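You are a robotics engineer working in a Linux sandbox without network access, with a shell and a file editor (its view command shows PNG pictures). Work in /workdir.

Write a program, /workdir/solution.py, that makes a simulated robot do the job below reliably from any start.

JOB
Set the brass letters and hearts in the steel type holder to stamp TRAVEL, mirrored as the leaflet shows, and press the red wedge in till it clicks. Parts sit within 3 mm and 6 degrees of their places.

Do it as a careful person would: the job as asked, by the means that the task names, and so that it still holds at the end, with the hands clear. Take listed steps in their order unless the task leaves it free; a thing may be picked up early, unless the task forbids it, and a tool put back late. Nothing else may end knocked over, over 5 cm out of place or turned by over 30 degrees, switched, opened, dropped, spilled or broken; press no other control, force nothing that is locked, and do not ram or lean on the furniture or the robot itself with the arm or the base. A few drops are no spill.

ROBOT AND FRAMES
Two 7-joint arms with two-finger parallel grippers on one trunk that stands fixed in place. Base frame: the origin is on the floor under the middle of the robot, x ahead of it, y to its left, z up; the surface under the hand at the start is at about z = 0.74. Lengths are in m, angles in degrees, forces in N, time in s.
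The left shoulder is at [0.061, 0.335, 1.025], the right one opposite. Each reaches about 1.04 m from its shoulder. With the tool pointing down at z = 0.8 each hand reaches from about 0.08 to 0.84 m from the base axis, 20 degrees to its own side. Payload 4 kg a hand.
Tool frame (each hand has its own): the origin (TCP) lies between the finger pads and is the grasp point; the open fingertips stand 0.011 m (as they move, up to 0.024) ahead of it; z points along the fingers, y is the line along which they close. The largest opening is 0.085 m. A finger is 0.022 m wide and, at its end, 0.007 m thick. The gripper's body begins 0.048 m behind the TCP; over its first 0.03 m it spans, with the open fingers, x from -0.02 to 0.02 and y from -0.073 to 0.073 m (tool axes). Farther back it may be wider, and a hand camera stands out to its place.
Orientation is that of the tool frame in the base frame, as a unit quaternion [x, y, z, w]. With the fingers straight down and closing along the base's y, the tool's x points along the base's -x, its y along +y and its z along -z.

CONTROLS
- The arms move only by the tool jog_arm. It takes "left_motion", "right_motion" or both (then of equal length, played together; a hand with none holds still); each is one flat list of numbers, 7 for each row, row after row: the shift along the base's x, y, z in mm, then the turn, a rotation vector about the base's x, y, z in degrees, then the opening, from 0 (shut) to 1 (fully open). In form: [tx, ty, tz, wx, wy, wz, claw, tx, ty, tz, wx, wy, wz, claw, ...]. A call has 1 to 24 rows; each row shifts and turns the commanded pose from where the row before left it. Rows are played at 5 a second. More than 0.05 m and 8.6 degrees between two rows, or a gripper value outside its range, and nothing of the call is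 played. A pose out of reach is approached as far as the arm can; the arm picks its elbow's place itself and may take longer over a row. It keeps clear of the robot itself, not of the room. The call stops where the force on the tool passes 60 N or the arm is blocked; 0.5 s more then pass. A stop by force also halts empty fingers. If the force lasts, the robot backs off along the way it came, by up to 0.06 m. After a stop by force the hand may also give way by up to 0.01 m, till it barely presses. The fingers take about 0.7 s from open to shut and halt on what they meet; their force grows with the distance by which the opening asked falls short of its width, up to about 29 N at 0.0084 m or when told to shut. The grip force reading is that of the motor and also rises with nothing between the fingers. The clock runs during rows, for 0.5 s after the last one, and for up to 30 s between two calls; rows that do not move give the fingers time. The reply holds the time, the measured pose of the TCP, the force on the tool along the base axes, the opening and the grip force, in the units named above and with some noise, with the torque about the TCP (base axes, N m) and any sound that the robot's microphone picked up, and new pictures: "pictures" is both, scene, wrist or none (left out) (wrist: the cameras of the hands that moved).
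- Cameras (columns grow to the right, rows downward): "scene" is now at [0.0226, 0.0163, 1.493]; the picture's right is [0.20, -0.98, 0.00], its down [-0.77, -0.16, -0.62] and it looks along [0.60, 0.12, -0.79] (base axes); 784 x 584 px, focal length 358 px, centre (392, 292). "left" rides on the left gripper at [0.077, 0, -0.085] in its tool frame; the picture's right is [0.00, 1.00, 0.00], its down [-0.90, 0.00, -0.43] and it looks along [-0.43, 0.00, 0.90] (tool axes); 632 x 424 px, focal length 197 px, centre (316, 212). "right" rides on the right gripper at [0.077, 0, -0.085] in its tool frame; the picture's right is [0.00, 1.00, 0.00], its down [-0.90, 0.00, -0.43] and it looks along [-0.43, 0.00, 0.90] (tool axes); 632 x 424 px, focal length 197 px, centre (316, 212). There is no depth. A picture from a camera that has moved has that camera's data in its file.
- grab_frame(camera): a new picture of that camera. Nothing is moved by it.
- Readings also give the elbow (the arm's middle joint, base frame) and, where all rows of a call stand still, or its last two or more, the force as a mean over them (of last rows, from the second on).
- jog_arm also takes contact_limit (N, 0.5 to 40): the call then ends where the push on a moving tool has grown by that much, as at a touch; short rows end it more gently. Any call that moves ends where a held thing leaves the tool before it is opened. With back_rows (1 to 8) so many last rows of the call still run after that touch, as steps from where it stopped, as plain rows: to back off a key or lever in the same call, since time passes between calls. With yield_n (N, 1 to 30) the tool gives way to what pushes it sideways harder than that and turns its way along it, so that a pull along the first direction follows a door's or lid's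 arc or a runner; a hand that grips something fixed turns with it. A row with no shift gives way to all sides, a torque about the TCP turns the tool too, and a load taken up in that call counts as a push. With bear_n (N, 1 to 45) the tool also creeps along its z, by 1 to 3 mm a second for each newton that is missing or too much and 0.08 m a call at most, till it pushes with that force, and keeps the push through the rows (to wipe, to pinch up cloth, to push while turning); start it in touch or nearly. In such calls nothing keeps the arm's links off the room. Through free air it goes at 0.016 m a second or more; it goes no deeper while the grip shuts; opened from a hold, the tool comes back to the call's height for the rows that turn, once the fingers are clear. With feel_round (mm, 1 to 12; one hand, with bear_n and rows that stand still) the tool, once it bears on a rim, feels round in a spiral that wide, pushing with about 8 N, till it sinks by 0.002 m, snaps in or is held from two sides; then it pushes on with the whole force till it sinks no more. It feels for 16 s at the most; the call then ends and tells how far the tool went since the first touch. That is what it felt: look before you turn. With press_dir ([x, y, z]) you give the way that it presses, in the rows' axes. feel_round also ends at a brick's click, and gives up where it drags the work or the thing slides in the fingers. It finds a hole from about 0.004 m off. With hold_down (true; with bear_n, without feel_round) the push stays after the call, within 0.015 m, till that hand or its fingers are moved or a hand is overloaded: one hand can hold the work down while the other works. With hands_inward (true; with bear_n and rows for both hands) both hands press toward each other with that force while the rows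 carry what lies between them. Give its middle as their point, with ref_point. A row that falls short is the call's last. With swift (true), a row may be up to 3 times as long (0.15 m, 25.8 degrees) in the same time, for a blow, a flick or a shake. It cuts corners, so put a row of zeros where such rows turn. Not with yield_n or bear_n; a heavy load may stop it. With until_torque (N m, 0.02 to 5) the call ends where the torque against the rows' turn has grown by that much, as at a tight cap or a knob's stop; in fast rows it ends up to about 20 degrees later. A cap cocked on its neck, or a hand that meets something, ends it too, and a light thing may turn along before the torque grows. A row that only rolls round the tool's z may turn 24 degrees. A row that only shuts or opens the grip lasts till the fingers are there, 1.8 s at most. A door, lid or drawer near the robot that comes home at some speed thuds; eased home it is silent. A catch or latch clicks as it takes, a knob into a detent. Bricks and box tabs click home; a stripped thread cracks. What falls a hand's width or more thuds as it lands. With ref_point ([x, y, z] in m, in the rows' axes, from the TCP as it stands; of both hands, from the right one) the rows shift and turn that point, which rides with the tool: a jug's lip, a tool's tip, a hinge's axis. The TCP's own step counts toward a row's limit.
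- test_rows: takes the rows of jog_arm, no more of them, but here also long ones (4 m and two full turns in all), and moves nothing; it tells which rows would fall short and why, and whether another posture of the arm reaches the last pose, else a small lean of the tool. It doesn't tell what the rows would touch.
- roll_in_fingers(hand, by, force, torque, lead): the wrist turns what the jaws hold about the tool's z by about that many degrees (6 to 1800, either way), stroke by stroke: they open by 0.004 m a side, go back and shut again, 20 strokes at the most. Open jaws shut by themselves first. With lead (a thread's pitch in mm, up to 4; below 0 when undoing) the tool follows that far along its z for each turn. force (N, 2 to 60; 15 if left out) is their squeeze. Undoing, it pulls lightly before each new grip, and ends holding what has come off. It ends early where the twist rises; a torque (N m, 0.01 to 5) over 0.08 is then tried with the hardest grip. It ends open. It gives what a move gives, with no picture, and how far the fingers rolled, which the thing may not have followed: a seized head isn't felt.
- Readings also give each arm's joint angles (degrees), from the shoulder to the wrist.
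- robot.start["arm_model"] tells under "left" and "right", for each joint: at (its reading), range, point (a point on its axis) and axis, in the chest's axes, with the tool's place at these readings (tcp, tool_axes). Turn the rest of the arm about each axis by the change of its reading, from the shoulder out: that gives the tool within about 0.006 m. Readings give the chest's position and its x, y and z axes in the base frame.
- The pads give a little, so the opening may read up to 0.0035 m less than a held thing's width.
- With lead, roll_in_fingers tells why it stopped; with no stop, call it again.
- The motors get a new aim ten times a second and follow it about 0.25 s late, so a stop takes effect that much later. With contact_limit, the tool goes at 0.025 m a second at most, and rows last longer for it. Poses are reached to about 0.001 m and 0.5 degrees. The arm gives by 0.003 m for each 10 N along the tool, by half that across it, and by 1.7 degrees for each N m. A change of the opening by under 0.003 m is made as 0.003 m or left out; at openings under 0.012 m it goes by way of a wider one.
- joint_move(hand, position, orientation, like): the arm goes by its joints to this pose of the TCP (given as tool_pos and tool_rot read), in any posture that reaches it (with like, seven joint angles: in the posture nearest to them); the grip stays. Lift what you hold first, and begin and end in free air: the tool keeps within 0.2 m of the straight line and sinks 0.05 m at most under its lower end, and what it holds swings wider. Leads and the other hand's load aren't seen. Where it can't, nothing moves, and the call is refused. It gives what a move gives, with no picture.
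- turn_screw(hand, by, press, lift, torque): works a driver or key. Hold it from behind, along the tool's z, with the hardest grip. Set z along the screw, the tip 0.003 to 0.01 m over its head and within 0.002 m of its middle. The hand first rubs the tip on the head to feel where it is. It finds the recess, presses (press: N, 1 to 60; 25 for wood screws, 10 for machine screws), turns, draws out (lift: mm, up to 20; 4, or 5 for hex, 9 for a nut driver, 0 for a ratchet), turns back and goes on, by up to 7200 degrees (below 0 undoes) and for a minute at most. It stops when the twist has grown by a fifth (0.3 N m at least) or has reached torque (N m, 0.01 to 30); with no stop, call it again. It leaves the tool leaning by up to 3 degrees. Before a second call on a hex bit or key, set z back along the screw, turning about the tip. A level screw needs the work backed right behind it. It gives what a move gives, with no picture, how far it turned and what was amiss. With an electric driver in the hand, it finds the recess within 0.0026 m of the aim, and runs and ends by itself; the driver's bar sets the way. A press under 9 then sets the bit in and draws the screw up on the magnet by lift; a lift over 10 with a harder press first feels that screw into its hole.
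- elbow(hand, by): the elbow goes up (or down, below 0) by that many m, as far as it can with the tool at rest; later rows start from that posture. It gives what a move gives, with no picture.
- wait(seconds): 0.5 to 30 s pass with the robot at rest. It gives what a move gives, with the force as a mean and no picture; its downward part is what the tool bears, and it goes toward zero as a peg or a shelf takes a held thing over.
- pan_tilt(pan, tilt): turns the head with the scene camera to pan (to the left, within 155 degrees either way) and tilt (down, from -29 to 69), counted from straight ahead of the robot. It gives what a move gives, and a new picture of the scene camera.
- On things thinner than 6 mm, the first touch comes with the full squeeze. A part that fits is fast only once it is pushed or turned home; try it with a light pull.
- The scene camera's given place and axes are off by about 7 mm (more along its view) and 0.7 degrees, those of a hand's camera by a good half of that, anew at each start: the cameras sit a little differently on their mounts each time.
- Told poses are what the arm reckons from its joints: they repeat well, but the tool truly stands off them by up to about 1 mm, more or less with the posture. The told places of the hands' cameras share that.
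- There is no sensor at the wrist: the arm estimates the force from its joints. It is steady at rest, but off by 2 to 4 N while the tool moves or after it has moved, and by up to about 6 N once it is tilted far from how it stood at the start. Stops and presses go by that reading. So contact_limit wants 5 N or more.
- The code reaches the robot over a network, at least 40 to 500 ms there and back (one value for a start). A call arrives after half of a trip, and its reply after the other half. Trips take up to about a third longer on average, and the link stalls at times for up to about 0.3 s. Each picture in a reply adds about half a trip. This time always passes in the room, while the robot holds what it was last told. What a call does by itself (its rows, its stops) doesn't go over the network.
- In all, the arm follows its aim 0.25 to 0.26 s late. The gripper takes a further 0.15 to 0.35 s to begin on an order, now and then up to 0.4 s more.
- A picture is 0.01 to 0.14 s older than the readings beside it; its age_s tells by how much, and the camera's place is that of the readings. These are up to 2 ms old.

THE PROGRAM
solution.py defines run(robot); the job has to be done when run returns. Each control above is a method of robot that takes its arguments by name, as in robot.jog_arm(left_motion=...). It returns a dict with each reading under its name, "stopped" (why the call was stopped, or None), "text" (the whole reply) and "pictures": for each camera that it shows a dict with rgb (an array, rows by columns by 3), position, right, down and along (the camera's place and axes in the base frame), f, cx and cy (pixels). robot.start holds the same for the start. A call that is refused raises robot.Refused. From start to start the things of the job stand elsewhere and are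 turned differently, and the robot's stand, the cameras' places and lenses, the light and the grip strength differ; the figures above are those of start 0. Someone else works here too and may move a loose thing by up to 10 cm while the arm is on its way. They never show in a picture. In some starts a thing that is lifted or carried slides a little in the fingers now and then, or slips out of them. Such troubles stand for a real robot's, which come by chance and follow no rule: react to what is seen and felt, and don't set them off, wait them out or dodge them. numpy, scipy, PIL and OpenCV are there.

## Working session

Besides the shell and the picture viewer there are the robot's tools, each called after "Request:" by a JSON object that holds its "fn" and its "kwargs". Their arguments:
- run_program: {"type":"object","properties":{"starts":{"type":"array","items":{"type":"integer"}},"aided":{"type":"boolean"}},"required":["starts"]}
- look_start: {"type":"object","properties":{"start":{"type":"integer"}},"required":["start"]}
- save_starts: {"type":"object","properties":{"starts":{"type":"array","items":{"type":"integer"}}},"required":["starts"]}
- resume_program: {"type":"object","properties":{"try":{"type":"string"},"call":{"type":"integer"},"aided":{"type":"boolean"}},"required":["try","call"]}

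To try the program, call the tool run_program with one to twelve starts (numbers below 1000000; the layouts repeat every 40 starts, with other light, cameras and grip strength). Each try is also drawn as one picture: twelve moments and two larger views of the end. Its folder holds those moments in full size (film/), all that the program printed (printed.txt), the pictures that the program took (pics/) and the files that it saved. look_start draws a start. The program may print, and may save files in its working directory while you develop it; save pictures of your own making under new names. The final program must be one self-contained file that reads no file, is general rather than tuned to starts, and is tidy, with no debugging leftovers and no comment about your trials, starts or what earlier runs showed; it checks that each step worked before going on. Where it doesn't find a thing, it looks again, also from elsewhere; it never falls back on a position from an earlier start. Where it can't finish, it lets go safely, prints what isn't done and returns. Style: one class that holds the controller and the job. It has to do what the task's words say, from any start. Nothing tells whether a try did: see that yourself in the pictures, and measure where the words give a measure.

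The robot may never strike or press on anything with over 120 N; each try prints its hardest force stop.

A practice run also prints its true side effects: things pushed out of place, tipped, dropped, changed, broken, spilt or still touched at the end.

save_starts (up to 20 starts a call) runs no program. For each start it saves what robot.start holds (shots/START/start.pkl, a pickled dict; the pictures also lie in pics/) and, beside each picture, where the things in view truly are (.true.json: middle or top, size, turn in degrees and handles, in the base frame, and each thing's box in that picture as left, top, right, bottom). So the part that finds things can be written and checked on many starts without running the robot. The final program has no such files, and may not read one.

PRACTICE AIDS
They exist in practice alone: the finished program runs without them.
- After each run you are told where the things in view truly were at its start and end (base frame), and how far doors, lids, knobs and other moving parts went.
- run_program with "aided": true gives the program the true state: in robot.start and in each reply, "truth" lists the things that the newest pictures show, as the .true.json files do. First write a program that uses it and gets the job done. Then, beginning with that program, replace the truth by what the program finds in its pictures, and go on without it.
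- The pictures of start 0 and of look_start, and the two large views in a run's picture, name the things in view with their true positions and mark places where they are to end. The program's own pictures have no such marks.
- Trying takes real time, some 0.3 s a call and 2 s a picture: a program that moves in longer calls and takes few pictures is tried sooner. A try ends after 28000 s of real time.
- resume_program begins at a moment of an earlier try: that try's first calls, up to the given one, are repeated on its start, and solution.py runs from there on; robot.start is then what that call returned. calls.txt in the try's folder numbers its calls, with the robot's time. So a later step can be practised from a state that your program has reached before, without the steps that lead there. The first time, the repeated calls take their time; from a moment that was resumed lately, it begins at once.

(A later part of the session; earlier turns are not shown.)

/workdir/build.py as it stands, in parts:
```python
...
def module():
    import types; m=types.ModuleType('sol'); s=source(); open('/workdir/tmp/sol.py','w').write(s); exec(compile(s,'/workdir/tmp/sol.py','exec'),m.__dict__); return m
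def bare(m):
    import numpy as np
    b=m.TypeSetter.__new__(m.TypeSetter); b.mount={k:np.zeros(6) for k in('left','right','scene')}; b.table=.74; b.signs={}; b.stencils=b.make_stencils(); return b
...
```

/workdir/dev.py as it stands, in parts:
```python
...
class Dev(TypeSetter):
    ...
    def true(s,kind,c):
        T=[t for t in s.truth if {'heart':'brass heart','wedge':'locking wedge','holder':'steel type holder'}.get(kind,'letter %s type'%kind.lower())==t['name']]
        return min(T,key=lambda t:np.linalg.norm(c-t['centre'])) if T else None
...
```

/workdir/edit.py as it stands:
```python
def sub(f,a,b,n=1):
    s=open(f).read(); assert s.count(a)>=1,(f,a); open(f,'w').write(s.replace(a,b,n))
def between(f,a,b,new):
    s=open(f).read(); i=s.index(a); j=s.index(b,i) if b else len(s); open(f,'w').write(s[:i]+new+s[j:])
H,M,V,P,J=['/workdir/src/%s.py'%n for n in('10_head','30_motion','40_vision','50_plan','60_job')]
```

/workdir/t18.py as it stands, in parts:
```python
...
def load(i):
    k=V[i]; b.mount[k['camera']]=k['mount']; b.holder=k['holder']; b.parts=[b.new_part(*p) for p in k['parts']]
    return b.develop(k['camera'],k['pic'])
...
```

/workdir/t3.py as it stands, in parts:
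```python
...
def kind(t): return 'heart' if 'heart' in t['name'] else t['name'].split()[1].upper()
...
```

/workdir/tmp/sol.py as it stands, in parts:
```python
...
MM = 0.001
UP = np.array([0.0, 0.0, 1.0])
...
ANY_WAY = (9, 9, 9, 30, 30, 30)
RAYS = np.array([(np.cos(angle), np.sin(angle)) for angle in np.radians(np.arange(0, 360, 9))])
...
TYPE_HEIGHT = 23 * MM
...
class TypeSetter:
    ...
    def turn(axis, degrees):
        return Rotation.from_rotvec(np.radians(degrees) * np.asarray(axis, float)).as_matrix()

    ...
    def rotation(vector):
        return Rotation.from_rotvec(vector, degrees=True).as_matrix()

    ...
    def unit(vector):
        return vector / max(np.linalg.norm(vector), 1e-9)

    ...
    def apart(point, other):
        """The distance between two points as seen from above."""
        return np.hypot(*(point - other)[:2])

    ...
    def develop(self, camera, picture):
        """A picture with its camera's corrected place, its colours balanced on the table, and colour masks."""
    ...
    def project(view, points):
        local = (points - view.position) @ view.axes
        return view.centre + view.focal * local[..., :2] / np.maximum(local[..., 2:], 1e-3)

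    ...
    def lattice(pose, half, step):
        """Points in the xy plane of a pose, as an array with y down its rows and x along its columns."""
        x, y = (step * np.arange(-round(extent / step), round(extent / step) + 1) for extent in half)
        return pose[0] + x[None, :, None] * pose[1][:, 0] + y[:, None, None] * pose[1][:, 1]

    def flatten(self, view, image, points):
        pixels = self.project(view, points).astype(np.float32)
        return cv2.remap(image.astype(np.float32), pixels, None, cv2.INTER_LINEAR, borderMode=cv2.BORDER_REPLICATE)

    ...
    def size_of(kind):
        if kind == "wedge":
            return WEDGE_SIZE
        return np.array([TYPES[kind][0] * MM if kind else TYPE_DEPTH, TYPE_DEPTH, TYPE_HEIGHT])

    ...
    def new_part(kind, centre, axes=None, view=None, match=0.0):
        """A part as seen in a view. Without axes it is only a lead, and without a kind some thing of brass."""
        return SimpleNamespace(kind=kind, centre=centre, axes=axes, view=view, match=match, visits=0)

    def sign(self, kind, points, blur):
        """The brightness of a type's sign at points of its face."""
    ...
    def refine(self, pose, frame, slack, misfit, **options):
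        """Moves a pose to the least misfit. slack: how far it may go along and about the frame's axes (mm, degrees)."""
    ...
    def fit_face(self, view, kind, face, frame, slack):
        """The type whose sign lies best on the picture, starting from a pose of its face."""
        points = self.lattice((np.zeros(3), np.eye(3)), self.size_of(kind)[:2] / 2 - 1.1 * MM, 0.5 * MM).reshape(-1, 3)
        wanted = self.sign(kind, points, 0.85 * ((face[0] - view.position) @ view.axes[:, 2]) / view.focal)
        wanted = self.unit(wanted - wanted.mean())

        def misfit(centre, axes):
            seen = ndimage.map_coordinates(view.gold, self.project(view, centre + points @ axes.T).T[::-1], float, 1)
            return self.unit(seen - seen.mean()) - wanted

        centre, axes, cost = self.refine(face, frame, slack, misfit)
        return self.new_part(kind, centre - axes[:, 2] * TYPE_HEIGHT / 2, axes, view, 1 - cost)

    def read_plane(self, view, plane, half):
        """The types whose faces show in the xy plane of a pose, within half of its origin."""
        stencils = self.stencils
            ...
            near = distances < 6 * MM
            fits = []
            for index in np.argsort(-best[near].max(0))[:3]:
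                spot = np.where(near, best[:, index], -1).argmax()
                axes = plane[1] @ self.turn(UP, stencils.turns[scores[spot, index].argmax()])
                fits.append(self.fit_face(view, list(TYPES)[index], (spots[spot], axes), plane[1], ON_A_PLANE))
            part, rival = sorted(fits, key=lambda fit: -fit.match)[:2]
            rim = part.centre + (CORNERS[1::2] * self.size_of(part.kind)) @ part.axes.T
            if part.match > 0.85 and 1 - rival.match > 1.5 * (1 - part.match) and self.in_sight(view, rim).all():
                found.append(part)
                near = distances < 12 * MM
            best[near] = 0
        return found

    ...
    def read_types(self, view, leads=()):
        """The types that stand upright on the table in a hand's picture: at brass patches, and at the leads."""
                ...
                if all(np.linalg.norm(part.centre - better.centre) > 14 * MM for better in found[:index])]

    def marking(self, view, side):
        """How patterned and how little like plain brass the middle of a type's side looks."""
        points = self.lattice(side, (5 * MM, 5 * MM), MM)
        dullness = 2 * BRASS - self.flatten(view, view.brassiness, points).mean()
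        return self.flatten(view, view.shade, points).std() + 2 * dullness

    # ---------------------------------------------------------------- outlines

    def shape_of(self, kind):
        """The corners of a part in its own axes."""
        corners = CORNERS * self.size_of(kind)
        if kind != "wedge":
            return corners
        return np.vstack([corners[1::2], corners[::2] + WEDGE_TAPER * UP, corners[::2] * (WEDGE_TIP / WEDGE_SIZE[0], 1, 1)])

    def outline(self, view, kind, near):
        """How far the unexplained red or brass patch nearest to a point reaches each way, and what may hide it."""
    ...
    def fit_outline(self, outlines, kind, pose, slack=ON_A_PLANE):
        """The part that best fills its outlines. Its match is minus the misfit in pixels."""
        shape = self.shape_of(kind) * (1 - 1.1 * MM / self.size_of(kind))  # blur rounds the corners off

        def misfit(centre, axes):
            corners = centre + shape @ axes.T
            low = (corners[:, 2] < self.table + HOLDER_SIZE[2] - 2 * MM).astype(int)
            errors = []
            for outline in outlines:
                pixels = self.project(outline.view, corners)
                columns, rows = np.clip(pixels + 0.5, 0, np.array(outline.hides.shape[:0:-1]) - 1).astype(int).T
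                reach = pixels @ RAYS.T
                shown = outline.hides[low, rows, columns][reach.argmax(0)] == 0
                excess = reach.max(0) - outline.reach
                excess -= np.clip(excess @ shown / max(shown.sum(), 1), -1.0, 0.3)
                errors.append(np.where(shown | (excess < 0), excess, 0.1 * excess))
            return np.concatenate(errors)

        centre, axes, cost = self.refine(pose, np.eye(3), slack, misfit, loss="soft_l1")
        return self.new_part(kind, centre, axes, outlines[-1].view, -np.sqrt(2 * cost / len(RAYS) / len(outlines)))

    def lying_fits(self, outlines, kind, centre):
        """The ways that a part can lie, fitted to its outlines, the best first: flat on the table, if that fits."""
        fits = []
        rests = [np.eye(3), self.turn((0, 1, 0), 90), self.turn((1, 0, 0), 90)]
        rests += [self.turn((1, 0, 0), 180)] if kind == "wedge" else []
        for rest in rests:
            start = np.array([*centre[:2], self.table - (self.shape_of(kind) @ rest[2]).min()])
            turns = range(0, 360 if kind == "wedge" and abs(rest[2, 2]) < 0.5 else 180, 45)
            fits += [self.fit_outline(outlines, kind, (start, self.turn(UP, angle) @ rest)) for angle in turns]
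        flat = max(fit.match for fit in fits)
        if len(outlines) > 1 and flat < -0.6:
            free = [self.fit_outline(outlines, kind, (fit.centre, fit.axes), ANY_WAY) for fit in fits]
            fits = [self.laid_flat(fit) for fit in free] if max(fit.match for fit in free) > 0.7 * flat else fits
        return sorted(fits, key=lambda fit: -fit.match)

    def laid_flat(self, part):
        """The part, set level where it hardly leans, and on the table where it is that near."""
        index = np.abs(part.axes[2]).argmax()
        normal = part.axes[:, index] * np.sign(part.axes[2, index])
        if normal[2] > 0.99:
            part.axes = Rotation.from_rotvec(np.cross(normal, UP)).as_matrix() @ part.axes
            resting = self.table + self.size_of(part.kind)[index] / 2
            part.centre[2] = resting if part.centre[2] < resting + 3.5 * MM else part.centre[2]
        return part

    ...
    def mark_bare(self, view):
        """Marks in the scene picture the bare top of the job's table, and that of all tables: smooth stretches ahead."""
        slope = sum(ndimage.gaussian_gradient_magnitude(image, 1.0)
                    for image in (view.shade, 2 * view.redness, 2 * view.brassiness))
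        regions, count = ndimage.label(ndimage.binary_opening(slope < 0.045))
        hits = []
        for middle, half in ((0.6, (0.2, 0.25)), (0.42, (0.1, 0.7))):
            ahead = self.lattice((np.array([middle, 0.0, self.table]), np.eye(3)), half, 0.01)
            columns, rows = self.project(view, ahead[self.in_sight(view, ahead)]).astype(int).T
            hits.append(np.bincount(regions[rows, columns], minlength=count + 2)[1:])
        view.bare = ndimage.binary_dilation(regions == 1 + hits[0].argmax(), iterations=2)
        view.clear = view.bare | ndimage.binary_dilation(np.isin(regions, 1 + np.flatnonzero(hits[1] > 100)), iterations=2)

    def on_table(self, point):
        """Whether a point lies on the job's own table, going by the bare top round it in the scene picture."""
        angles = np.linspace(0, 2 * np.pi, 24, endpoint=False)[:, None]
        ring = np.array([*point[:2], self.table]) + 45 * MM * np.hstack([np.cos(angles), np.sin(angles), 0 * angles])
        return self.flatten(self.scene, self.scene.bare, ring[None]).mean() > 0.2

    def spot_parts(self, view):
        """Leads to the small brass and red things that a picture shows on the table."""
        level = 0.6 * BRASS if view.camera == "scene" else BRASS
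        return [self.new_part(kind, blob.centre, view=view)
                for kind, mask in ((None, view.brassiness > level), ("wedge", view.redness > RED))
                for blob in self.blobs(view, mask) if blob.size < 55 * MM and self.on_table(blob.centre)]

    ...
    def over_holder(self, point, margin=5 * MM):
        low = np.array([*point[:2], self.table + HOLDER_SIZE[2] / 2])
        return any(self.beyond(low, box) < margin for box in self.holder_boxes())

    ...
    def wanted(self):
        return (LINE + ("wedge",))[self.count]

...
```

View /workdir/tmp/a.png

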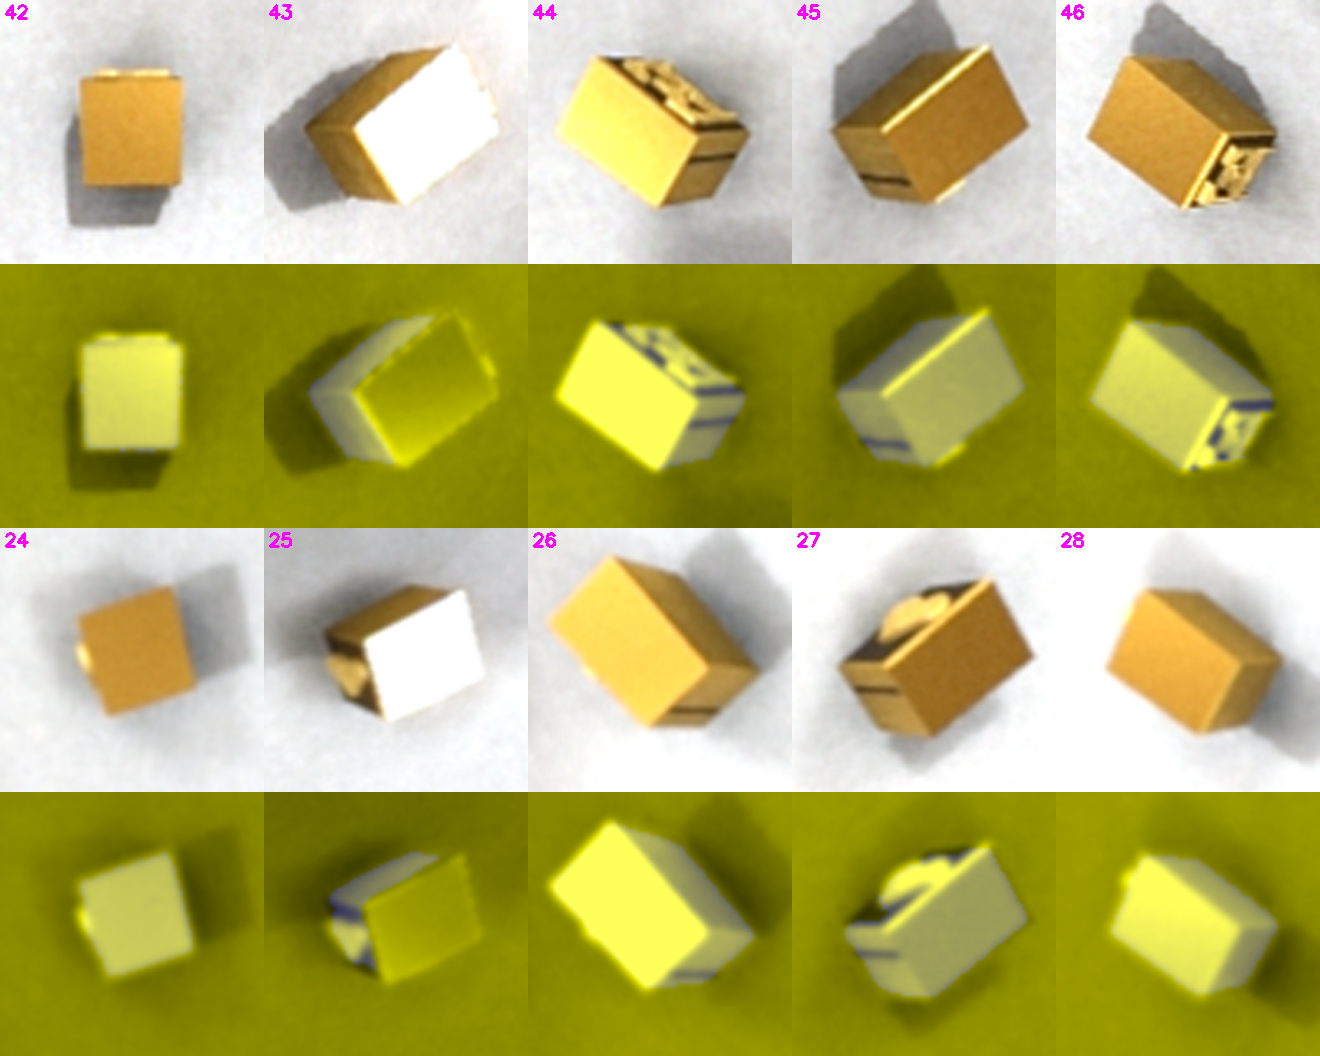

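```bash
cd /workdir; nproc; cat > t19.py <<'E'
import pickle,numpy as np,build,sys,glob,cv2
from multiprocessing import Pool
m=build.module(); MM=.001
def work(d):
    b=build.bare(m); out=[]
    for i,k in enumerate(pickle.load(open(d+'/views.pkl','rb'))):
        if k['camera']=='scene' or not k['mount'].any(): continue
        b.mount[k['camera']]=k['mount']; b.holder=k['holder']; b.parts=[]
        v=b.develop(k['camera'],k['pic'])
        for p in b.read_types(v):
            if b.over_holder(p.centre): continue
            T=[t for t in k['truth'] if b.apart(p.centre,np.array(t['centre']))<.025 and ('type' in t['name'] and 'holder' not in t['name'] or 'heart' in t['name'])]
            nm='brass heart' if p.kind=='heart' else 'letter %s type'%p.kind.lower()
            ok=any(t['name']==nm and t['tilt']<5 and b.apart(p.centre,np.array(t['centre']))<.005 for t in T)
            P=b.lattice((np.zeros(3),np.eye(3)),b.size_of(p.kind)[:2]/2-1.1*MM,.5*MM).reshape(-1,3); s=b.sign(p.kind,P,.7*MM)
            W=(p.centre+p.axes[:,2]*.0115+P@p.axes.T)[None]
            br=b.flatten(v,v.brassiness,W)[0]; sh=b.flatten(v,v.shade,W)[0]
            out.append((d[5:],i,p.kind,ok,p.match,br[s<.1].mean(),br[s>.7].mean(),sh[s>.7].mean()-sh[s<.1].mean(),b.unit(p.centre-v.position)[2],p.centre.round(3),[(t['name'],t['tilt']) for t in T]))
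    return out
if __name__=='__main__':
    R=sum(Pool(4).map(work,[d for a in sys.argv[1:] for d in sorted(glob.glob('runs/'+a+'*'))]),[]); pickle.dump(R,open('tmp/reads.pkl','wb'))
    for h in (True,False):
        A=np.array([r[4:9] for r in R if r[3] and (r[2]=='heart')==h]); print('heart' if h else 'letters',len(A)); print(np.percentile(A,[0,1,5,20,50,95,100],axis=0).round(2))
    for r in R:
        if not r[3]: print(r[:3],np.round(r[4:9],2),*r[9:])
E
OMP_NUM_THREADS=1 timeout 570 python t19.py 015 016 | cut -c1-170 | head -70; python - <<'E'
import pickle,numpy as np,build
m=build.module(); b=build.bare(m)
for run,i,p in (('016_start8',43,(.46,.061,.756)),('016_start21',25,(.554,.074,.755))):
    k=pickle.load(open(f'/workdir/runs/{run}/views.pkl','rb'))[i]; b.mount[k['camera']]=k['mount']; v=b.develop(k['camera'],k['pic']); c=b.project(v,np.array(p)).astype(int)
    print([k['pic']['rgb'][c[1],c[0]+d].tolist() for d in range(-8,30,4)], (k['pic']['rgb'][:232,:,0]>250).mean())
E
```

```text
2
heart 211
[[ 0.95  0.04  0.09  0.68 -1.  ]
 [ 0.96  0.06  0.23  0.74 -1.  ]
 [ 0.98  0.09  0.24  0.81 -1.  ]
 [ 0.98  0.1   0.27  0.87 -1.  ]
 [ 0.98  0.11  0.3   0.9  -1.  ]
 [ 0.99  0.14  0.32  0.98 -0.86]
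 [ 1.    0.2   0.34  1.12 -0.64]]
letters 1175
[[ 0.86  0.03  0.02  0.48 -1.  ]
 [ 0.89  0.06  0.1   0.55 -1.  ]
 [ 0.92  0.08  0.15  0.57 -1.  ]
 [ 0.94  0.11  0.25  0.73 -0.97]
 [ 0.96  0.14  0.27  0.86 -0.86]
 [ 0.99  0.26  0.3   1.08 -0.64]
 [ 1.    0.33  0.34  1.22 -0.56]]
('015_start16', 16, 'F') [ 0.95  0.13  0.12  0.76 -0.64] [ 0.655 -0.119  0.752] []
('015_start2', 12, 'heart') [ 0.87  0.    0.18  0.01 -0.95] [0.657 0.061 0.752] []
('015_start2', 21, 'heart') [ 0.88  0.    0.18  0.01 -0.87] [0.653 0.064 0.752] [('letter t type', 0)]
('015_start2', 24, 'heart') [ 0.86  0.01  0.18  0.02 -0.87] [0.652 0.059 0.752] [('letter t type', 0)]
('015_start2', 30, 'heart') [ 0.88  0.    0.18  0.01 -0.87] [0.653 0.064 0.752] []
('015_start2', 33, 'heart') [ 0.88  0.    0.19  0.01 -0.88] [0.653 0.064 0.752] [('letter t type', 0)]
('015_start2', 36, 'heart') [ 0.9   0.01  0.16  0.04 -0.83] [0.653 0.047 0.752] [('letter t type', 0)]
('015_start2', 39, 'heart') [ 0.9   0.01  0.16  0.05 -0.83] [0.653 0.047 0.752] [('letter t type', 0)]
('015_start43', 123, 'heart') [ 0.9   0.18  0.39 -0.15 -0.73] [ 0.508 -0.004  0.752] [('letter t type', 90)]
('015_start7', 6, 'heart') [ 0.89  0.01  0.17  0.05 -0.79] [0.698 0.003 0.752] [('letter t type', 0)]
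('015_start7', 34, 'heart') [ 0.86  0.01  0.19  0.03 -0.85] [0.701 0.002 0.752] [('letter t type', 0)]
('015_start7', 40, 'heart') [ 0.85  0.02  0.19  0.04 -0.85] [0.701 0.002 0.752] [('letter t type', 0)]
('015_start7', 42, 'heart') [ 0.89  0.01  0.16  0.03 -0.85] [0.703 0.001 0.752] [('letter t type', 0)]
('016_start3', 11, 'heart') [ 0.85  0.16  0.27  0.04 -0.87] [0.654 0.002 0.752] [('letter a type', 0)]
('016_start4', 31, 'heart') [ 0.87  0.24  0.4   0.14 -0.97] [ 0.509 -0.082  0.752] [('letter l type', 90)]
('016_start4', 102, 'F') [ 0.92  0.08  0.04  0.8  -0.63] [ 0.705 -0.169  0.752] []
('016_start43', 132, 'F') [ 0.93  0.09  0.1   0.88 -0.66] [ 0.655 -0.121  0.752] []
('016_start6', 43, 'heart') [ 0.87  0.06  0.23  0.54 -0.79] [1.03  0.428 0.752] []
('016_start6', 43, 'heart') [ 0.85  0.08  0.26  0.62 -0.82] [1.037 0.351 0.752] []
('016_start6', 78, 'F') [ 0.92  0.1   0.26  0.55 -0.66] [ 0.805 -0.021  0.752] []
('016_start6', 96, 'heart') [ 0.85  0.12  0.36 -0.34 -0.69] [0.565 0.565 0.752] []
('016_start6', 103, 'F') [ 0.93  0.11  0.26  0.59 -0.66] [ 0.805 -0.021  0.752] []
('016_start8', 52, 'heart') [ 0.86  0.    0.08  0.11 -0.79] [0.457 0.073 0.752] [('letter e type', 90)]
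('016_start8', 64, 'heart') [ 0.89  0.    0.09  0.09 -0.79] [0.457 0.074 0.752] [('letter e type', 90)]
('016_start8', 109, 'heart') [ 0.86 -0.01  0.05  0.08 -0.79] [0.455 0.079 0.752] [('letter e type', 90)]
('016_start8', 147, 'heart') [ 0.86  0.02  0.14  0.23 -0.79] [0.455 0.078 0.752] [('letter e type', 90)]
('016_start8', 195, 'heart') [ 0.86  0.02  0.14  0.25 -0.78] [0.454 0.085 0.752] [('letter e type', 90)]
[[252, 254, 236], [255, 253, 241], [253, 254, 240], [255, 255, 241], [253, 254, 235], [255, 255, 235], [255, 255, 236], [255, 255, 234], [186, 160, 136], [186, 162, 141]] 0.013299323439546049
[[235, 237, 219], [235, 239, 223], [233, 238, 225], [234, 238, 227], [234, 238, 227], [235, 238, 230], [236, 238, 230], [187, 182, 155], [177, 170, 150], [181, 176, 156]] 0.0
```

```bash
cd /workdir; python - <<'E'
from edit import *
sub(V,'''        centre, axes, cost = self.refine(face, frame, slack, misfit)
        return self.new_part(kind, centre - axes[:, 2] * TYPE_HEIGHT / 2, axes, view, 1 - cost)
''','''        centre, axes, cost = self.refine(face, frame, slack, misfit)
        shade = self.flatten(view, view.shade, (centre + points @ axes.T)[None])[0]
        contrast = shade[wanted > 0.6 * wanted.max()].mean() - shade[wanted < 0.6 * wanted.min()].mean()
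        return self.new_part(kind, centre - axes[:, 2] * TYPE_HEIGHT / 2, axes, view, (1 - cost) * (contrast > 0.38))
''')
sub(V,"part.match > 0.85 and","part.match > 0.88 and")
between(V,"    def marking(self","    # ---------------------------------------------------------------- outlines",'''    def marking(self, view, side):
        """How strongly the middle of a type's side is patterned both ways: a sign is, a nick or an edge isn't."""
        shade = self.flatten(view, view.shade, self.lattice(side, (6 * MM, 6 * MM), MM))
        return np.linalg.svd(np.reshape(np.gradient(shade), (2, -1)), compute_uv=False)[1]

''')
E
cat > seqs.py <<'E'
# collects examine sequences of runs into tmp/seqs.pkl
import re,glob,pickle,sys,numpy as np
S=[]
for d in [d for a in sys.argv[1:] for d in sorted(glob.glob('runs/'+a+'*'))]:
    V=pickle.load(open(d+'/views.pkl','rb')); cur=None; seen=[]; kind=None
    for l in open(d+'/log.txt'):
        if m:=re.search(r'  pic (\d+)',l): n=int(m[1])
        if m:=re.search(r'LOST (\w+)|PLAN (\w+)',l): kind=m[1] or m[2]
        if m:=re.search(r'  type (\d) \[([^\]]*)\]',l):
            c=np.array(m[2].split(),float)
            if m[1]=='1': cur=dict(run=d[5:],kind=kind,c=c,views=[],ids=[]); S.append(cur)
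            cur['views'].append(V[n]); cur['ids'].append(n)
out=[]
for s in S:
    T=[t for t in s['views'][0]['truth'] if np.hypot(*(np.array(t['centre'])-s['c'])[:2])<.012 and 'holder' not in t['name']]
    if not T or len(s['views'])<3: continue
    s['t']=T[0]
    if sum(o['run']==s['run'] and np.linalg.norm(np.array(o['t']['centre'])-T[0]['centre'])<.004 and abs(o['t']['tilt']-T[0]['tilt'])<5 for o in out)<2: out.append(s)
pickle.dump(out,open('tmp/seqs.pkl','wb')); print(len(out))
E
python seqs.py 015 016; cat > t20.py <<'E'
import pickle,numpy as np,build,sys,itertools
m=build.module(); MM=.001; b=build.bare(m)
for s in pickle.load(open('tmp/seqs.pkl','rb')):
    O=[]; c=s['c'].copy(); c[2]=.7515; kind=s['kind']
    for k in s['views']:
        b.mount[k['camera']]=k['mount']; b.holder=k['holder']; b.parts=[b.new_part(*p) for p in k['parts'] if b.apart(p[1],c)>.014]
        v=b.develop(k['camera'],k['pic']); o=b.outline(v,kind,c)
        if o: O.append(o)
    if b.over_holder(c): continue
    fits=b.lying_fits(O,kind,c); box=fits[0]; t=s['t']
    each=[round(b.fit_outline([o],kind,(box.centre,box.axes),(1e-3,0,0,0,0,0)).match,1) for o in O]
    M=[]
    for axis,sign in itertools.product(range(3),(1,-1)):
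        normal,edge=sign*box.axes[:,axis],box.axes[:,0 if axis else 1]
        face=(box.centre+normal*b.size_of(kind)[axis]/2,np.array([edge,np.cross(normal,edge),normal]).T)
        M.append([round(float(b.marking(o.view,face)),1) for o in O if normal@b.unit(o.view.position-face[0])>.3])
    print(s['run'][4:],s['ids'][0],kind,t['tilt'],((box.centre-t['centre'])/MM).round(0),round(box.match,1),np.array(each),[x for x in M if x])
E
python t20.py | cut -c1-220
```

```text
36
start2 45 heart 90 [ 1. -1. -0.] -0.9 [-0.7 -0.9 -1.1 -1.  -0.9] [[0.3, 0.0, 0.1, 0.1, 0.1], [0.3, 0.2], [1.3, 1.3], [0.2, 0.1], [0.8, 0.7]]
start2 51 heart 90 [ 1. -0. -0.] -0.9 [-0.7 -0.9 -1.  -0.8] [[0.1, 0.1, 0.1, 0.1], [1.4, 1.2], [0.3], [1.0, 0.7], [0.2]]
start43 44 T 90 [ 1. -0.  0.] -0.7 [-0.7 -0.5 -0.8 -0.5 -0.7] [[0.1, 0.0, 0.1, 0.1, 0.1], [0.1, 0.1], [1.7, 2.2], [0.3, 0.5], [0.5, 0.3]]
start43 50 T 90 [ 1. -0.  0.] -0.8 [-0.7 -0.6 -0.6 -1.1 -0.6] [[0.1, 0.0, 0.1, 0.1, 0.1], [0.1, 0.1], [2.4, 2.0], [0.4, 0.5], [0.4, 0.4]]
start21 24 heart 90 [ 1. -1. -0.] -1.7 [-1.1 -3.1 -1.  -1.2 -1.1] [[0.1, 0.0, 0.1, 0.1, 0.0], [1.0, 1.1], [0.2, 0.1], [0.2, 0.1], [0.7, 0.7]]
start21 36 heart 90 [ 1. -1. -0.] -1.8 [-1.1 -3.2 -1.1 -1.1 -1.1] [[0.1, 0.0, 0.0, 0.1, 0.1], [0.8, 1.0], [0.1], [0.2, 0.1], [0.7, 0.9]]
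start21 52 heart 90 [ 0.  0. -0.] -0.8 [-0.9 -1.  -0.6 -0.6] [[0.1, 0.1, 0.2, 0.0], [1.4, 1.4], [0.1], [0.6], [0.1, 0.2]]
start21 95 heart 90 [-0.  2. -0.] -0.9 [-0.9 -0.9 -0.8 -0.7] [[0.1, 0.1, 0.1, 0.1], [0.2], [1.6, 0.9], [0.2], [0.8, 0.8]]
start3 30 heart 90 [-1.  1. -0.] -1.6 [-0.9 -3.  -0.7 -1.1 -1.1] [[0.1, 0.0, 0.1, 0.1, 0.1], [0.3, 0.1], [0.9, 1.9], [0.2, 0.2], [0.7, 0.7]]
start3 36 heart 90 [-1.  0. -0.] -1.6 [-1.  -3.1 -0.7 -1.  -1. ] [[0.1, 0.0, 0.1, 0.1, 0.1], [0.1], [0.9, 1.7], [0.2, 0.2], [0.6, 0.6]]
start3 55 heart 90 [ 0.  0. -0.] -0.8 [-0.8 -0.9 -0.8] [[0.0, 0.0, 0.1], [1.6], [0.2], [0.2, 0.4]]
start3 105 L 90 [-1.  2.  0.] -1.2 [-0.6 -2.4 -0.7 -0.7 -0.8] [[0.1, 0.1], [0.1, 0.0], [0.0, 0.0, 0.0, 0.1, 0.0], [1.8, 2.1], [0.1, 0.2]]
start43 34 heart 90 [ 1.  0. -0.] -0.7 [-0.8 -0.8 -0.6] [[0.2, 0.0, 0.0], [0.1], [1.6], [0.2], [0.6]]
start43 38 heart 90 [ 1.  0. -0.] -0.7 [-0.7 -0.6 -0.7] [[0.0, 0.1, 0.0], [0.2], [2.0], [0.1], [0.9]]
start8 30 E 90 [-0.  1.  0.] -0.7 [-0.6 -1.  -0.7 -0.6] [[0.2], [0.1, 0.2], [0.2], [1.5, 1.5], [0.1, 0.1, 0.1, 0.1]]
start8 36 E 90 [-0.  1.  0.] -0.7 [-0.7 -0.7 -0.8 -0.7 -0.8] [[0.2, 0.1, 0.1, 0.1, 0.1], [0.1, 0.3], [2.1, 1.8], [0.3, 0.3], [0.2, 0.5]]
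start8 42 E 90 [0. 2. 0.] -1.5 [-0.8 -2.9 -0.7 -0.8 -0.9] [[0.1, 0.0, 0.1, 0.1, 0.1], [0.2, 0.3], [1.4, 1.7], [0.3, 0.2], [0.4, 0.7]]
start8 48 E 90 [0. 2. 0.] -1.8 [-0.8 -2.6 -0.7 -0.6 -2.8] [[0.1, 0.0, 0.1, 0.1, 0.0], [0.2, 0.2], [1.4, 1.3], [0.2, 0.2], [0.3, 0.2]]
start8 72 E 90 [0. 1. 0.] -0.9 [-0.8 -0.9 -0.9 -0.9 -0.9] [[0.1, 0.1, 0.1, 0.2, 0.1], [0.3, 0.3], [1.6, 1.7], [0.2, 0.2], [0.8, 0.9]]
start8 78 E 90 [-0.  2.  0.] -1.4 [-0.8 -2.7 -0.7 -0.9 -0.8] [[0.1, 0.0, 0.1, 0.1, 0.1], [0.2, 0.3], [1.3, 1.6], [0.2, 0.2], [0.4, 0.8]]
start8 114 E 90 [0. 1. 0.] -1.5 [-0.9 -3.  -0.7 -0.8 -0.9] [[0.1, 0.0, 0.1, 0.2, 0.1], [0.2, 0.2], [1.3, 1.6], [0.2, 0.2], [0.3, 0.7]]
start8 164 E 90 [-0.  1.  0.] -1.3 [-0.8 -2.5 -0.7 -0.8 -1. ] [[0.1, 0.0, 0.1, 0.2, 0.1], [0.1, 0.2], [1.5, 1.5], [0.2, 0.2], [0.5, 0.7]]
start8 182 E 90 [0. 2. 0.] -1.3 [-0.8 -2.4 -0.7 -0.8 -0.9] [[0.1, 0.1, 0.1, 0.2, 0.1], [0.2, 0.2], [1.4, 1.6], [0.3, 0.2], [0.4, 0.8]]
start8 188 E 90 [0. 2. 0.] -1.3 [-0.7 -2.5 -0.6 -0.8 -0.9] [[0.1, 0.0, 0.1, 0.1, 0.1], [0.2, 0.2], [1.4, 1.7], [0.3, 0.2], [0.4, 0.6]]
```

```bash
cd /workdir; cp -r src tmp/src_016; python - <<'E'
from edit import *
between(V,"    def marking(self","    # ---------------------------------------------------------------- outlines",'''    def marking(self, view, side, size):
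        """How strongly the middle of a type's side is patterned both ways: a sign is, a nick or an edge isn't."""
        shade = self.flatten(view, view.shade, self.lattice(side, size / 2 - 3.5 * MM, MM))
        return np.linalg.svd(np.reshape(np.gradient(shade), (2, -1)), compute_uv=False)[1]

    def face_type(self, box, outlines):
        """The type in a box's place, with its face on the side that is most marked."""
        size, sides = self.size_of(box.kind), []
        for order, sign in itertools.product(([0, 1, 2], [1, 2, 0], [2, 0, 1]), (1, -1)):
            axes = box.axes[:, order] * (1, sign, sign)
            side = (box.centre + axes[:, 2] * size[order[2]] / 2, axes)
            marks = [self.marking(outline.view, side, size[order[:2]]) for outline in outlines
                     if axes[:, 2] @ self.unit(outline.view.position - side[0]) > 0.3]
            sides.append((np.mean(marks or 0), axes))
        axes = max(sides, key=lambda side: side[0])[1]
        fits = [self.fit_outline(outlines, box.kind, (box.centre, axes @ self.turn(UP, angle))) for angle in (0, 90)]
        return max(fits, key=lambda fit: fit.match)

''')
sub(V,'''        return self.new_part(kind, centre, axes, outlines[-1].view, -np.sqrt(2 * cost / len(RAYS) / len(outlines)))
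''','''        part = self.new_part(kind, centre, axes, outlines[-1].view, -np.sqrt(2 * cost / len(RAYS) / len(outlines)))
        part.misfits = np.abs(misfit(centre, axes)).reshape(len(outlines), -1).mean(1)
        return part
''')
between(V,"    def lying_fits(self","    def laid_flat(self",'''    def fit_lying(self, outlines, kind, centre):
        """Of all the ways that a part can lie, the one that fits its outlines best: flat on the table, if that fits."""
        rests = [np.eye(3), self.turn((0, 1, 0), 90), self.turn((1, 0, 0), 90)]
        rests += [self.turn((1, 0, 0), 180)] if kind == "wedge" else []
        fits = []
        for rest in rests:
            start = np.array([*centre[:2], self.table - (self.shape_of(kind) @ rest[2]).min()])
            turns = range(0, 360 if kind == "wedge" and abs(rest[2, 2]) < 0.5 else 180, 45)
            fits += [self.fit_outline(outlines, kind, (start, self.turn(UP, angle) @ rest)) for angle in turns]
        best = max(fits, key=lambda fit: fit.match)
        raised = self.over_holder(centre, 0)
        if len(outlines) > 2 and (raised or best.match < -0.6):
            starts = [(best.centre + 10 * MM * raised * UP, lean @ fit.axes)
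                      for fit, lean in zip(fits, itertools.cycle(self.rotation([(0, 0, 0), (35, 0, 0), (0, 35, 0)])))]
            free = max((self.fit_outline(outlines, kind, start, ANY_WAY) for start in starts), key=lambda fit: fit.match)
            best = self.laid_flat(free) if raised or free.match > 0.7 * best.match else best
        return best

    def fit_part(self, outlines, kind, centre):
        """The part that the outlines show, leaving out those that glare has spoilt; or None."""
        part = self.fit_lying(outlines, kind, centre)
        sound = list(itertools.compress(outlines, part.misfits < max(1.0, 2.2 * np.median(part.misfits))))
        if len(sound) < len(outlines):
            part = self.fit_lying(sound, kind, centre)
        if len(sound) < 3 or part.match < -1.7:
            return None
        return part if kind == "wedge" or np.abs(part.axes[2]).max() < 0.99 else self.face_type(part, sound)

''')
between(V,"    def on_table(self","    def spot_parts",'''    def on_table(self, point):
        """Whether a point lies on the job's own table: the scene picture has bare top on opposite sides of it."""
        rings = np.append(point[:2], self.table) + np.array([30, 45, 60])[:, None, None] * MM * np.pad(RAYS, ((0, 0), (0, 1)))
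        bare = self.flatten(self.scene, self.scene.bare, rings) > 0.5
        return (bare & np.roll(bare, len(RAYS) // 2, 1)).mean() > 0.05

''')
E
cat > t20.py <<'E'
import pickle,numpy as np,build,sys,itertools,time
m=build.module(); MM=.001; b=build.bare(m); mk=b.marking
for s in pickle.load(open('tmp/seqs.pkl','rb')):
    O=[]; c=s['c'].copy(); c[2]=.7515; kind=s['kind']
    for k in s['views']:
        b.mount[k['camera']]=k['mount']; b.holder=k['holder']; b.parts=[b.new_part(*p) for p in k['parts'] if b.apart(p[1],c)>.014]
        v=b.develop(k['camera'],k['pic']); o=b.outline(v,kind,c)
        if o: O.append(o)
    M={}
    def marking(v,side,size):
        r=mk(v,side,size); M.setdefault(tuple(side[1][:,2].round(1)),[]).append(r); return r
    b.marking=marking; t0=time.time(); p=b.fit_part(O,kind,c); t=s['t']
    print(s['run'][4:],s['ids'][0],kind,b.over_holder(c),t['tilt'],t['yaw'],p and (((p.centre-t['centre'])/MM).round(0).tolist(),np.degrees(np.arccos(p.axes[2])).round().tolist(),round(float(p.match),2),p.misfits.round(1).tolist(),len(O)),sorted([round(float(np.mean(x)),1) for x in M.values()])[::-1][:2],'%.1fs'%(time.time()-t0))
E
python t20.py | cut -c1-200; cat > t21.py <<'E'
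import pickle,numpy as np,build,json,glob
m=build.module(); b=build.bare(m)
for n in range(40):
    st=pickle.load(open(f'shots/{n}/start.pkl','rb')); T=json.load(open(glob.glob(f'shots/{n}/pics/*scene.true.json')[0])); T=T if isinstance(T,list) else T.get('things',T)
    b.scene=b.develop('scene',st['pictures']['scene']); b.mark_bare(b.scene)
    bad=[(t['name'],t['centre']) for t in T if (t['name'].startswith('letter') or t['name'] in('brass heart','locking wedge','steel type holder'))!=b.on_table(np.array(t['centre'])) and ('brass' in t['name'] or 'type' in t['name'] or 'wedge' in t['name'])]
    if bad: print(n,bad)
E
python t21.py | cut -c1-200
```

```text
start2 45 heart False 90 67.0 ([1.0, -1.0, -0.0], [0.0, 90.0, 90.0], -0.93, [0.6, 0.7, 1.2, 1.1, 0.8], 5) [1.1, 0.3] 0.3s
start2 51 heart False 90 67.0 ([1.0, -0.0, -0.0], [180.0, 90.0, 90.0], -0.86, [0.5, 1.0, 1.0, 0.8], 4) [1.1, 0.3] 0.3s
start43 44 T False 90 144.0 ([1.0, -0.0, 0.0], [0.0, 90.0, 90.0], -0.78, [0.7, 0.7, 1.0, 0.6, 0.7], 5) [2.3, 0.4] 0.3s
start43 50 T False 90 144.0 ([1.0, -0.0, 0.0], [0.0, 90.0, 90.0], -0.86, [0.7, 0.8, 0.8, 1.2, 0.7], 5) [2.2, 0.5] 0.3s
start21 24 heart False 90 94.0 ([2.0, -1.0, -0.0], [180.0, 90.0, 90.0], -1.08, [1.2, 1.0, 1.1, 1.4], 5) [1.0, 0.2] 0.7s
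start21 36 heart False 90 94.0 ([1.0, -1.0, -0.0], [180.0, 90.0, 90.0], -1.1, [1.1, 1.1, 1.2, 1.3], 5) [0.9, 0.3] 0.7s
start21 52 heart False 90 -10.0 ([0.0, 0.0, -0.0], [180.0, 90.0, 90.0], -0.92, [0.9, 1.3, 0.7, 0.8], 4) [1.0, 0.3] 0.3s
start21 95 heart False 90 65.0 ([-0.0, 1.0, -0.0], [0.0, 90.0, 90.0], -0.87, [0.9, 0.9, 1.0, 0.6], 4) [1.1, 0.3] 0.3s
start21 144 E True 90 6.0 None [] 0.3s
start21 152 E True 90 6.0 ([-0.0, 1.0, -4.0], [161.0, 109.0, 88.0], -1.07, [0.5, 1.6, 0.9], 3) [] 0.3s
start3 30 heart False 90 -150.0 ([-1.0, 0.0, -0.0], [0.0, 90.0, 90.0], -1.0, [0.9, 0.7, 1.3, 1.1], 5) [1.1, 0.3] 0.6s
start3 36 heart False 90 -150.0 ([-1.0, 0.0, -0.0], [0.0, 90.0, 90.0], -0.97, [0.9, 0.7, 1.2, 1.1], 5) [1.4, 0.3] 0.6s
start3 55 heart False 90 52.0 ([0.0, 0.0, -0.0], [180.0, 90.0, 90.0], -0.88, [0.6, 1.1, 0.8], 3) [1.4, 0.3] 0.2s
start3 105 L False 90 32.0 ([-1.0, 2.0, 0.0], [90.0, 0.0, 90.0], -0.69, [0.6, 0.6, 0.6, 0.8], 5) [1.7, 0.1] 0.6s
start43 25 heart True 90 98.0 ([1.0, 1.0, -2.0], [155.0, 65.0, 89.0], -1.45, [0.5, 2.4, 1.2, 2.0, 1.7], 5) [] 0.3s
start43 30 heart True 90 98.0 ([1.0, 0.0, -1.0], [0.0, 90.0, 90.0], -0.83, [0.6, 1.0, 0.9], 3) [1.5, 0.9] 0.2s
start43 34 heart False 90 96.0 ([1.0, 0.0, -0.0], [0.0, 90.0, 90.0], -0.78, [0.7, 0.9, 0.6], 3) [1.4, 0.3] 0.2s
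start43 38 heart False 90 93.0 ([1.0, 0.0, -0.0], [0.0, 90.0, 90.0], -0.77, [0.6, 0.7, 0.9], 3) [1.3, 0.3] 0.2s
start43 51 L True 128 178.0 ([1.0, -0.0, -1.0], [138.0, 48.0, 93.0], -1.05, [0.6, 1.7, 0.8, 1.1, 0.9], 5) [] 0.3s
start43 57 L True 126 -180.0 ([2.0, 1.0, -3.0], [56.0, 34.0, 96.0], -1.13, [0.7, 1.5, 1.3, 1.1], 5) [] 0.7s
start43 69 L True 124 -180.0 None [] 0.3s
start43 74 L True 124 -180.0 ([1.0, -0.0, -1.0], [154.0, 116.0, 90.0], -0.82, [0.4, 0.8, 0.5, 1.1], 5) [] 0.7s
start43 187 L True 124 180.0 ([1.0, 0.0, -1.0], [39.0, 51.0, 90.0], -1.15, [1.1, 1.9, 0.8, 0.9], 5) [] 0.7s
start6 28 L True 49 -86.0 ([-1.0, 2.0, -2.0], [137.0, 47.0, 88.0], -0.96, [1.1, 0.9, 0.8, 0.9], 4) [] 0.3s
start6 33 L True 59 -90.0 ([-2.0, 2.0, 0.0], [30.0, 89.0, 60.0], -1.03, [1.2, 1.0, 0.8], 3) [] 0.3s
start6 37 L True 59 -90.0 ([-0.0, 1.0, -3.0], [82.0, 114.0, 26.0], -0.9, [1.2, 0.9, 0.6, 0.5], 4) [] 0.3s
start8 30 E False 90 -22.0 ([-0.0, 1.0, 0.0], [90.0, 180.0, 90.0], -0.81, [0.6, 1.0, 0.8, 0.6], 4) [1.8, 0.3] 0.3s
start8 36 E False 90 165.0 ([-0.0, 1.0, 0.0], [0.0, 90.0, 90.0], -0.78, [0.6, 0.8, 0.7, 0.8, 0.8], 5) [2.2, 0.4] 0.3s
start8 42 E False 90 89.0 ([-0.0, 2.0, 0.0], [180.0, 90.0, 90.0], -0.8, [0.7, 0.6, 0.8, 0.9], 5) [1.7, 0.3] 0.6s
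start8 48 E False 90 89.0 ([-0.0, 2.0, 0.0], [0.0, 90.0, 90.0], -0.68, [0.7, 0.6, 0.6], 5) [1.6, 0.3] 0.5s
start8 72 E False 90 90.0 ([0.0, 1.0, 0.0], [0.0, 90.0, 90.0], -0.91, [0.7, 0.9, 1.0, 0.8, 1.1], 5) [1.9, 0.4] 0.3s
start8 78 E False 90 91.0 ([-0.0, 1.0, 0.0], [0.0, 90.0, 90.0], -0.81, [0.7, 0.6, 0.9, 0.9], 5) [1.7, 0.3] 0.5s
start8 114 E False 90 94.0 ([0.0, 1.0, 0.0], [0.0, 90.0, 90.0], -0.81, [0.8, 0.6, 0.8, 0.8], 5) [1.6, 0.3] 0.6s
start8 164 E False 90 94.0 ([-0.0, 1.0, 0.0], [0.0, 90.0, 90.0], -0.82, [0.7, 0.6, 0.8, 1.0], 5) [1.7, 0.3] 0.6s
start8 182 E False 90 94.0 ([0.0, 2.0, 0.0], [0.0, 90.0, 90.0], -0.8, [0.7, 0.6, 0.9, 0.9], 5) [1.7, 0.4] 0.6s
start8 188 E False 90 94.0 ([0.0, 2.0, 0.0], [0.0, 90.0, 90.0], -0.78, [0.6, 0.6, 0.8, 1.0], 5) [1.7, 0.3] 0.6s
4 [('steel type holder', [0.61, -0.032, 0.749])]
9 [('letter r type', [0.872, 0.115, 0.752])]
14 [('letter l type', [0.486, 0.091, 0.752]), ('letter v type', [0.5, 0.143, 0.752]), ('letter t type', [0.503, 0.013, 0.752]), ('brass heart', [0.503, -0.061, 0.752])]
21 [('steel type holder', [0.66, -0.032, 0.749])]
22 [('steel type holder', [0.61, 0.018, 0.749])]
26 [('letter l type', [0.787, 0.28, 0.752]), ('locking wedge', [0.668, 0.036, 0.748])]
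28 [('brass heart', [0.698, -0.025, 0.752]), ('brass heart', [0.728, 0.065, 0.752])]
34 [('steel type holder', [0.56, 0.168, 0.749])]
36 [('letter l type', [0.758, 0.349, 0.752]), ('letter r type', [0.77, 0.16, 0.752])]
38 [('letter e type', [0.627, -0.164, 0.752]), ('letter t type', [0.706, -0.03, 0.752])]
```

```bash
cd /workdir; python - <<'E'
from edit import *
between(V,"    def on_table(self","    def spot_parts",'''    def on_table(self, point):
        """Whether a point lies on the job's own table, going by the bare top round it in the scene picture."""
        ring = np.append(point[:2], self.table) + 45 * MM * np.pad(RAYS, ((0, 0), (0, 1)))
        inside = cv2.pointPolygonTest(self.scene.extent, self.project(self.scene, ring.mean(0)).tolist(), False) > 0
        return inside and self.flatten(self.scene, self.scene.bare, ring[None]).mean() > 0.15

''')
sub(V,"        view.clear = view.bare |","        view.extent = cv2.convexHull(cv2.findNonZero(view.bare.astype(np.uint8)))\n        view.clear = view.bare |")
E
cat >> t21.py <<'E'
ims=[]
import cv2
for d in sorted(glob.glob('runs/01[456]*')):
  for k in pickle.load(open(d+'/views.pkl','rb')):
    if k['camera']!='scene': continue
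    b.scene=b.develop('scene',k['pic']); b.mark_bare(b.scene); b.parts=[]
    bad=[(t['name'],t['centre']) for t in k['truth'] if (t['name'].startswith('letter') or t['name'] in('brass heart','locking wedge','steel type holder'))!=b.on_table(np.array(t['centre'])) and ('brass' in t['name'] or 'type' in t['name'] or 'wedge' in t['name'])]
    near=[p.centre.round(2) for p in b.spot_parts(b.scene) if p.centre[0]<.38]
    if bad or near: print(d,bad,near)
E
python t21.py | cut -c1-200 | uniq
```

```text
9 [('letter r type', [0.872, 0.115, 0.752])]
34 [('steel type holder', [0.56, 0.168, 0.749])]
38 [('letter t type', [0.706, -0.03, 0.752])]
runs/015_start43 [('letter v type', [0.56, 0.0, 0.76])] []
runs/016_start3 [('brass heart', [0.547, 0.365, 0.748])] []
runs/016_start3 [('brass heart', [0.548, -0.082, 0.766])] []
```

```bash
cd /workdir; python - <<'E'
from edit import *
between(V,"    def on_table(self","    def spot_parts",'''    def on_table(self, point):
        """Whether a point lies within the bounds of the bare top of the job's own table."""
        pixel = self.project(self.scene, np.append(point[:2], self.table))
        return cv2.pointPolygonTest(self.scene.extent, pixel.tolist(), False) > 0

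''')
sub(V,"cv2.findNonZero(view.bare.astype(np.uint8)))","cv2.findNonZero(view.bare.astype(np.uint8)))")
E
python t21.py | cut -c1-200 | uniq; python - <<'E'
import pickle,numpy as np,build,cv2
from PIL import Image
m=build.module(); b=build.bare(m); ims=[]
P=[k['pic'] for k in pickle.load(open('/workdir/runs/016_start3/views.pkl','rb')) if k['camera']=='scene'][1:3]+[pickle.load(open(f'/workdir/shots/{n}/start.pkl','rb'))['pictures']['scene'] for n in (9,38)]
for p in P:
    s=b.develop('scene',p); b.mark_bare(s); im=np.clip(s.rgb,0,255).astype(np.uint8); im[s.bare]=im[s.bare]//2+np.array([0,0,100],np.uint8); cv2.polylines(im,[s.extent],True,(255,0,0)); ims.append(im[60:480])
Image.fromarray(np.vstack([np.hstack(ims[:2]),np.hstack(ims[2:])])).save('/workdir/tmp/a.png')
E
```

```text
9 [('letter r type', [0.872, 0.115, 0.752])]
runs/016_start3 [('brass heart', [0.547, 0.365, 0.748])] []
```

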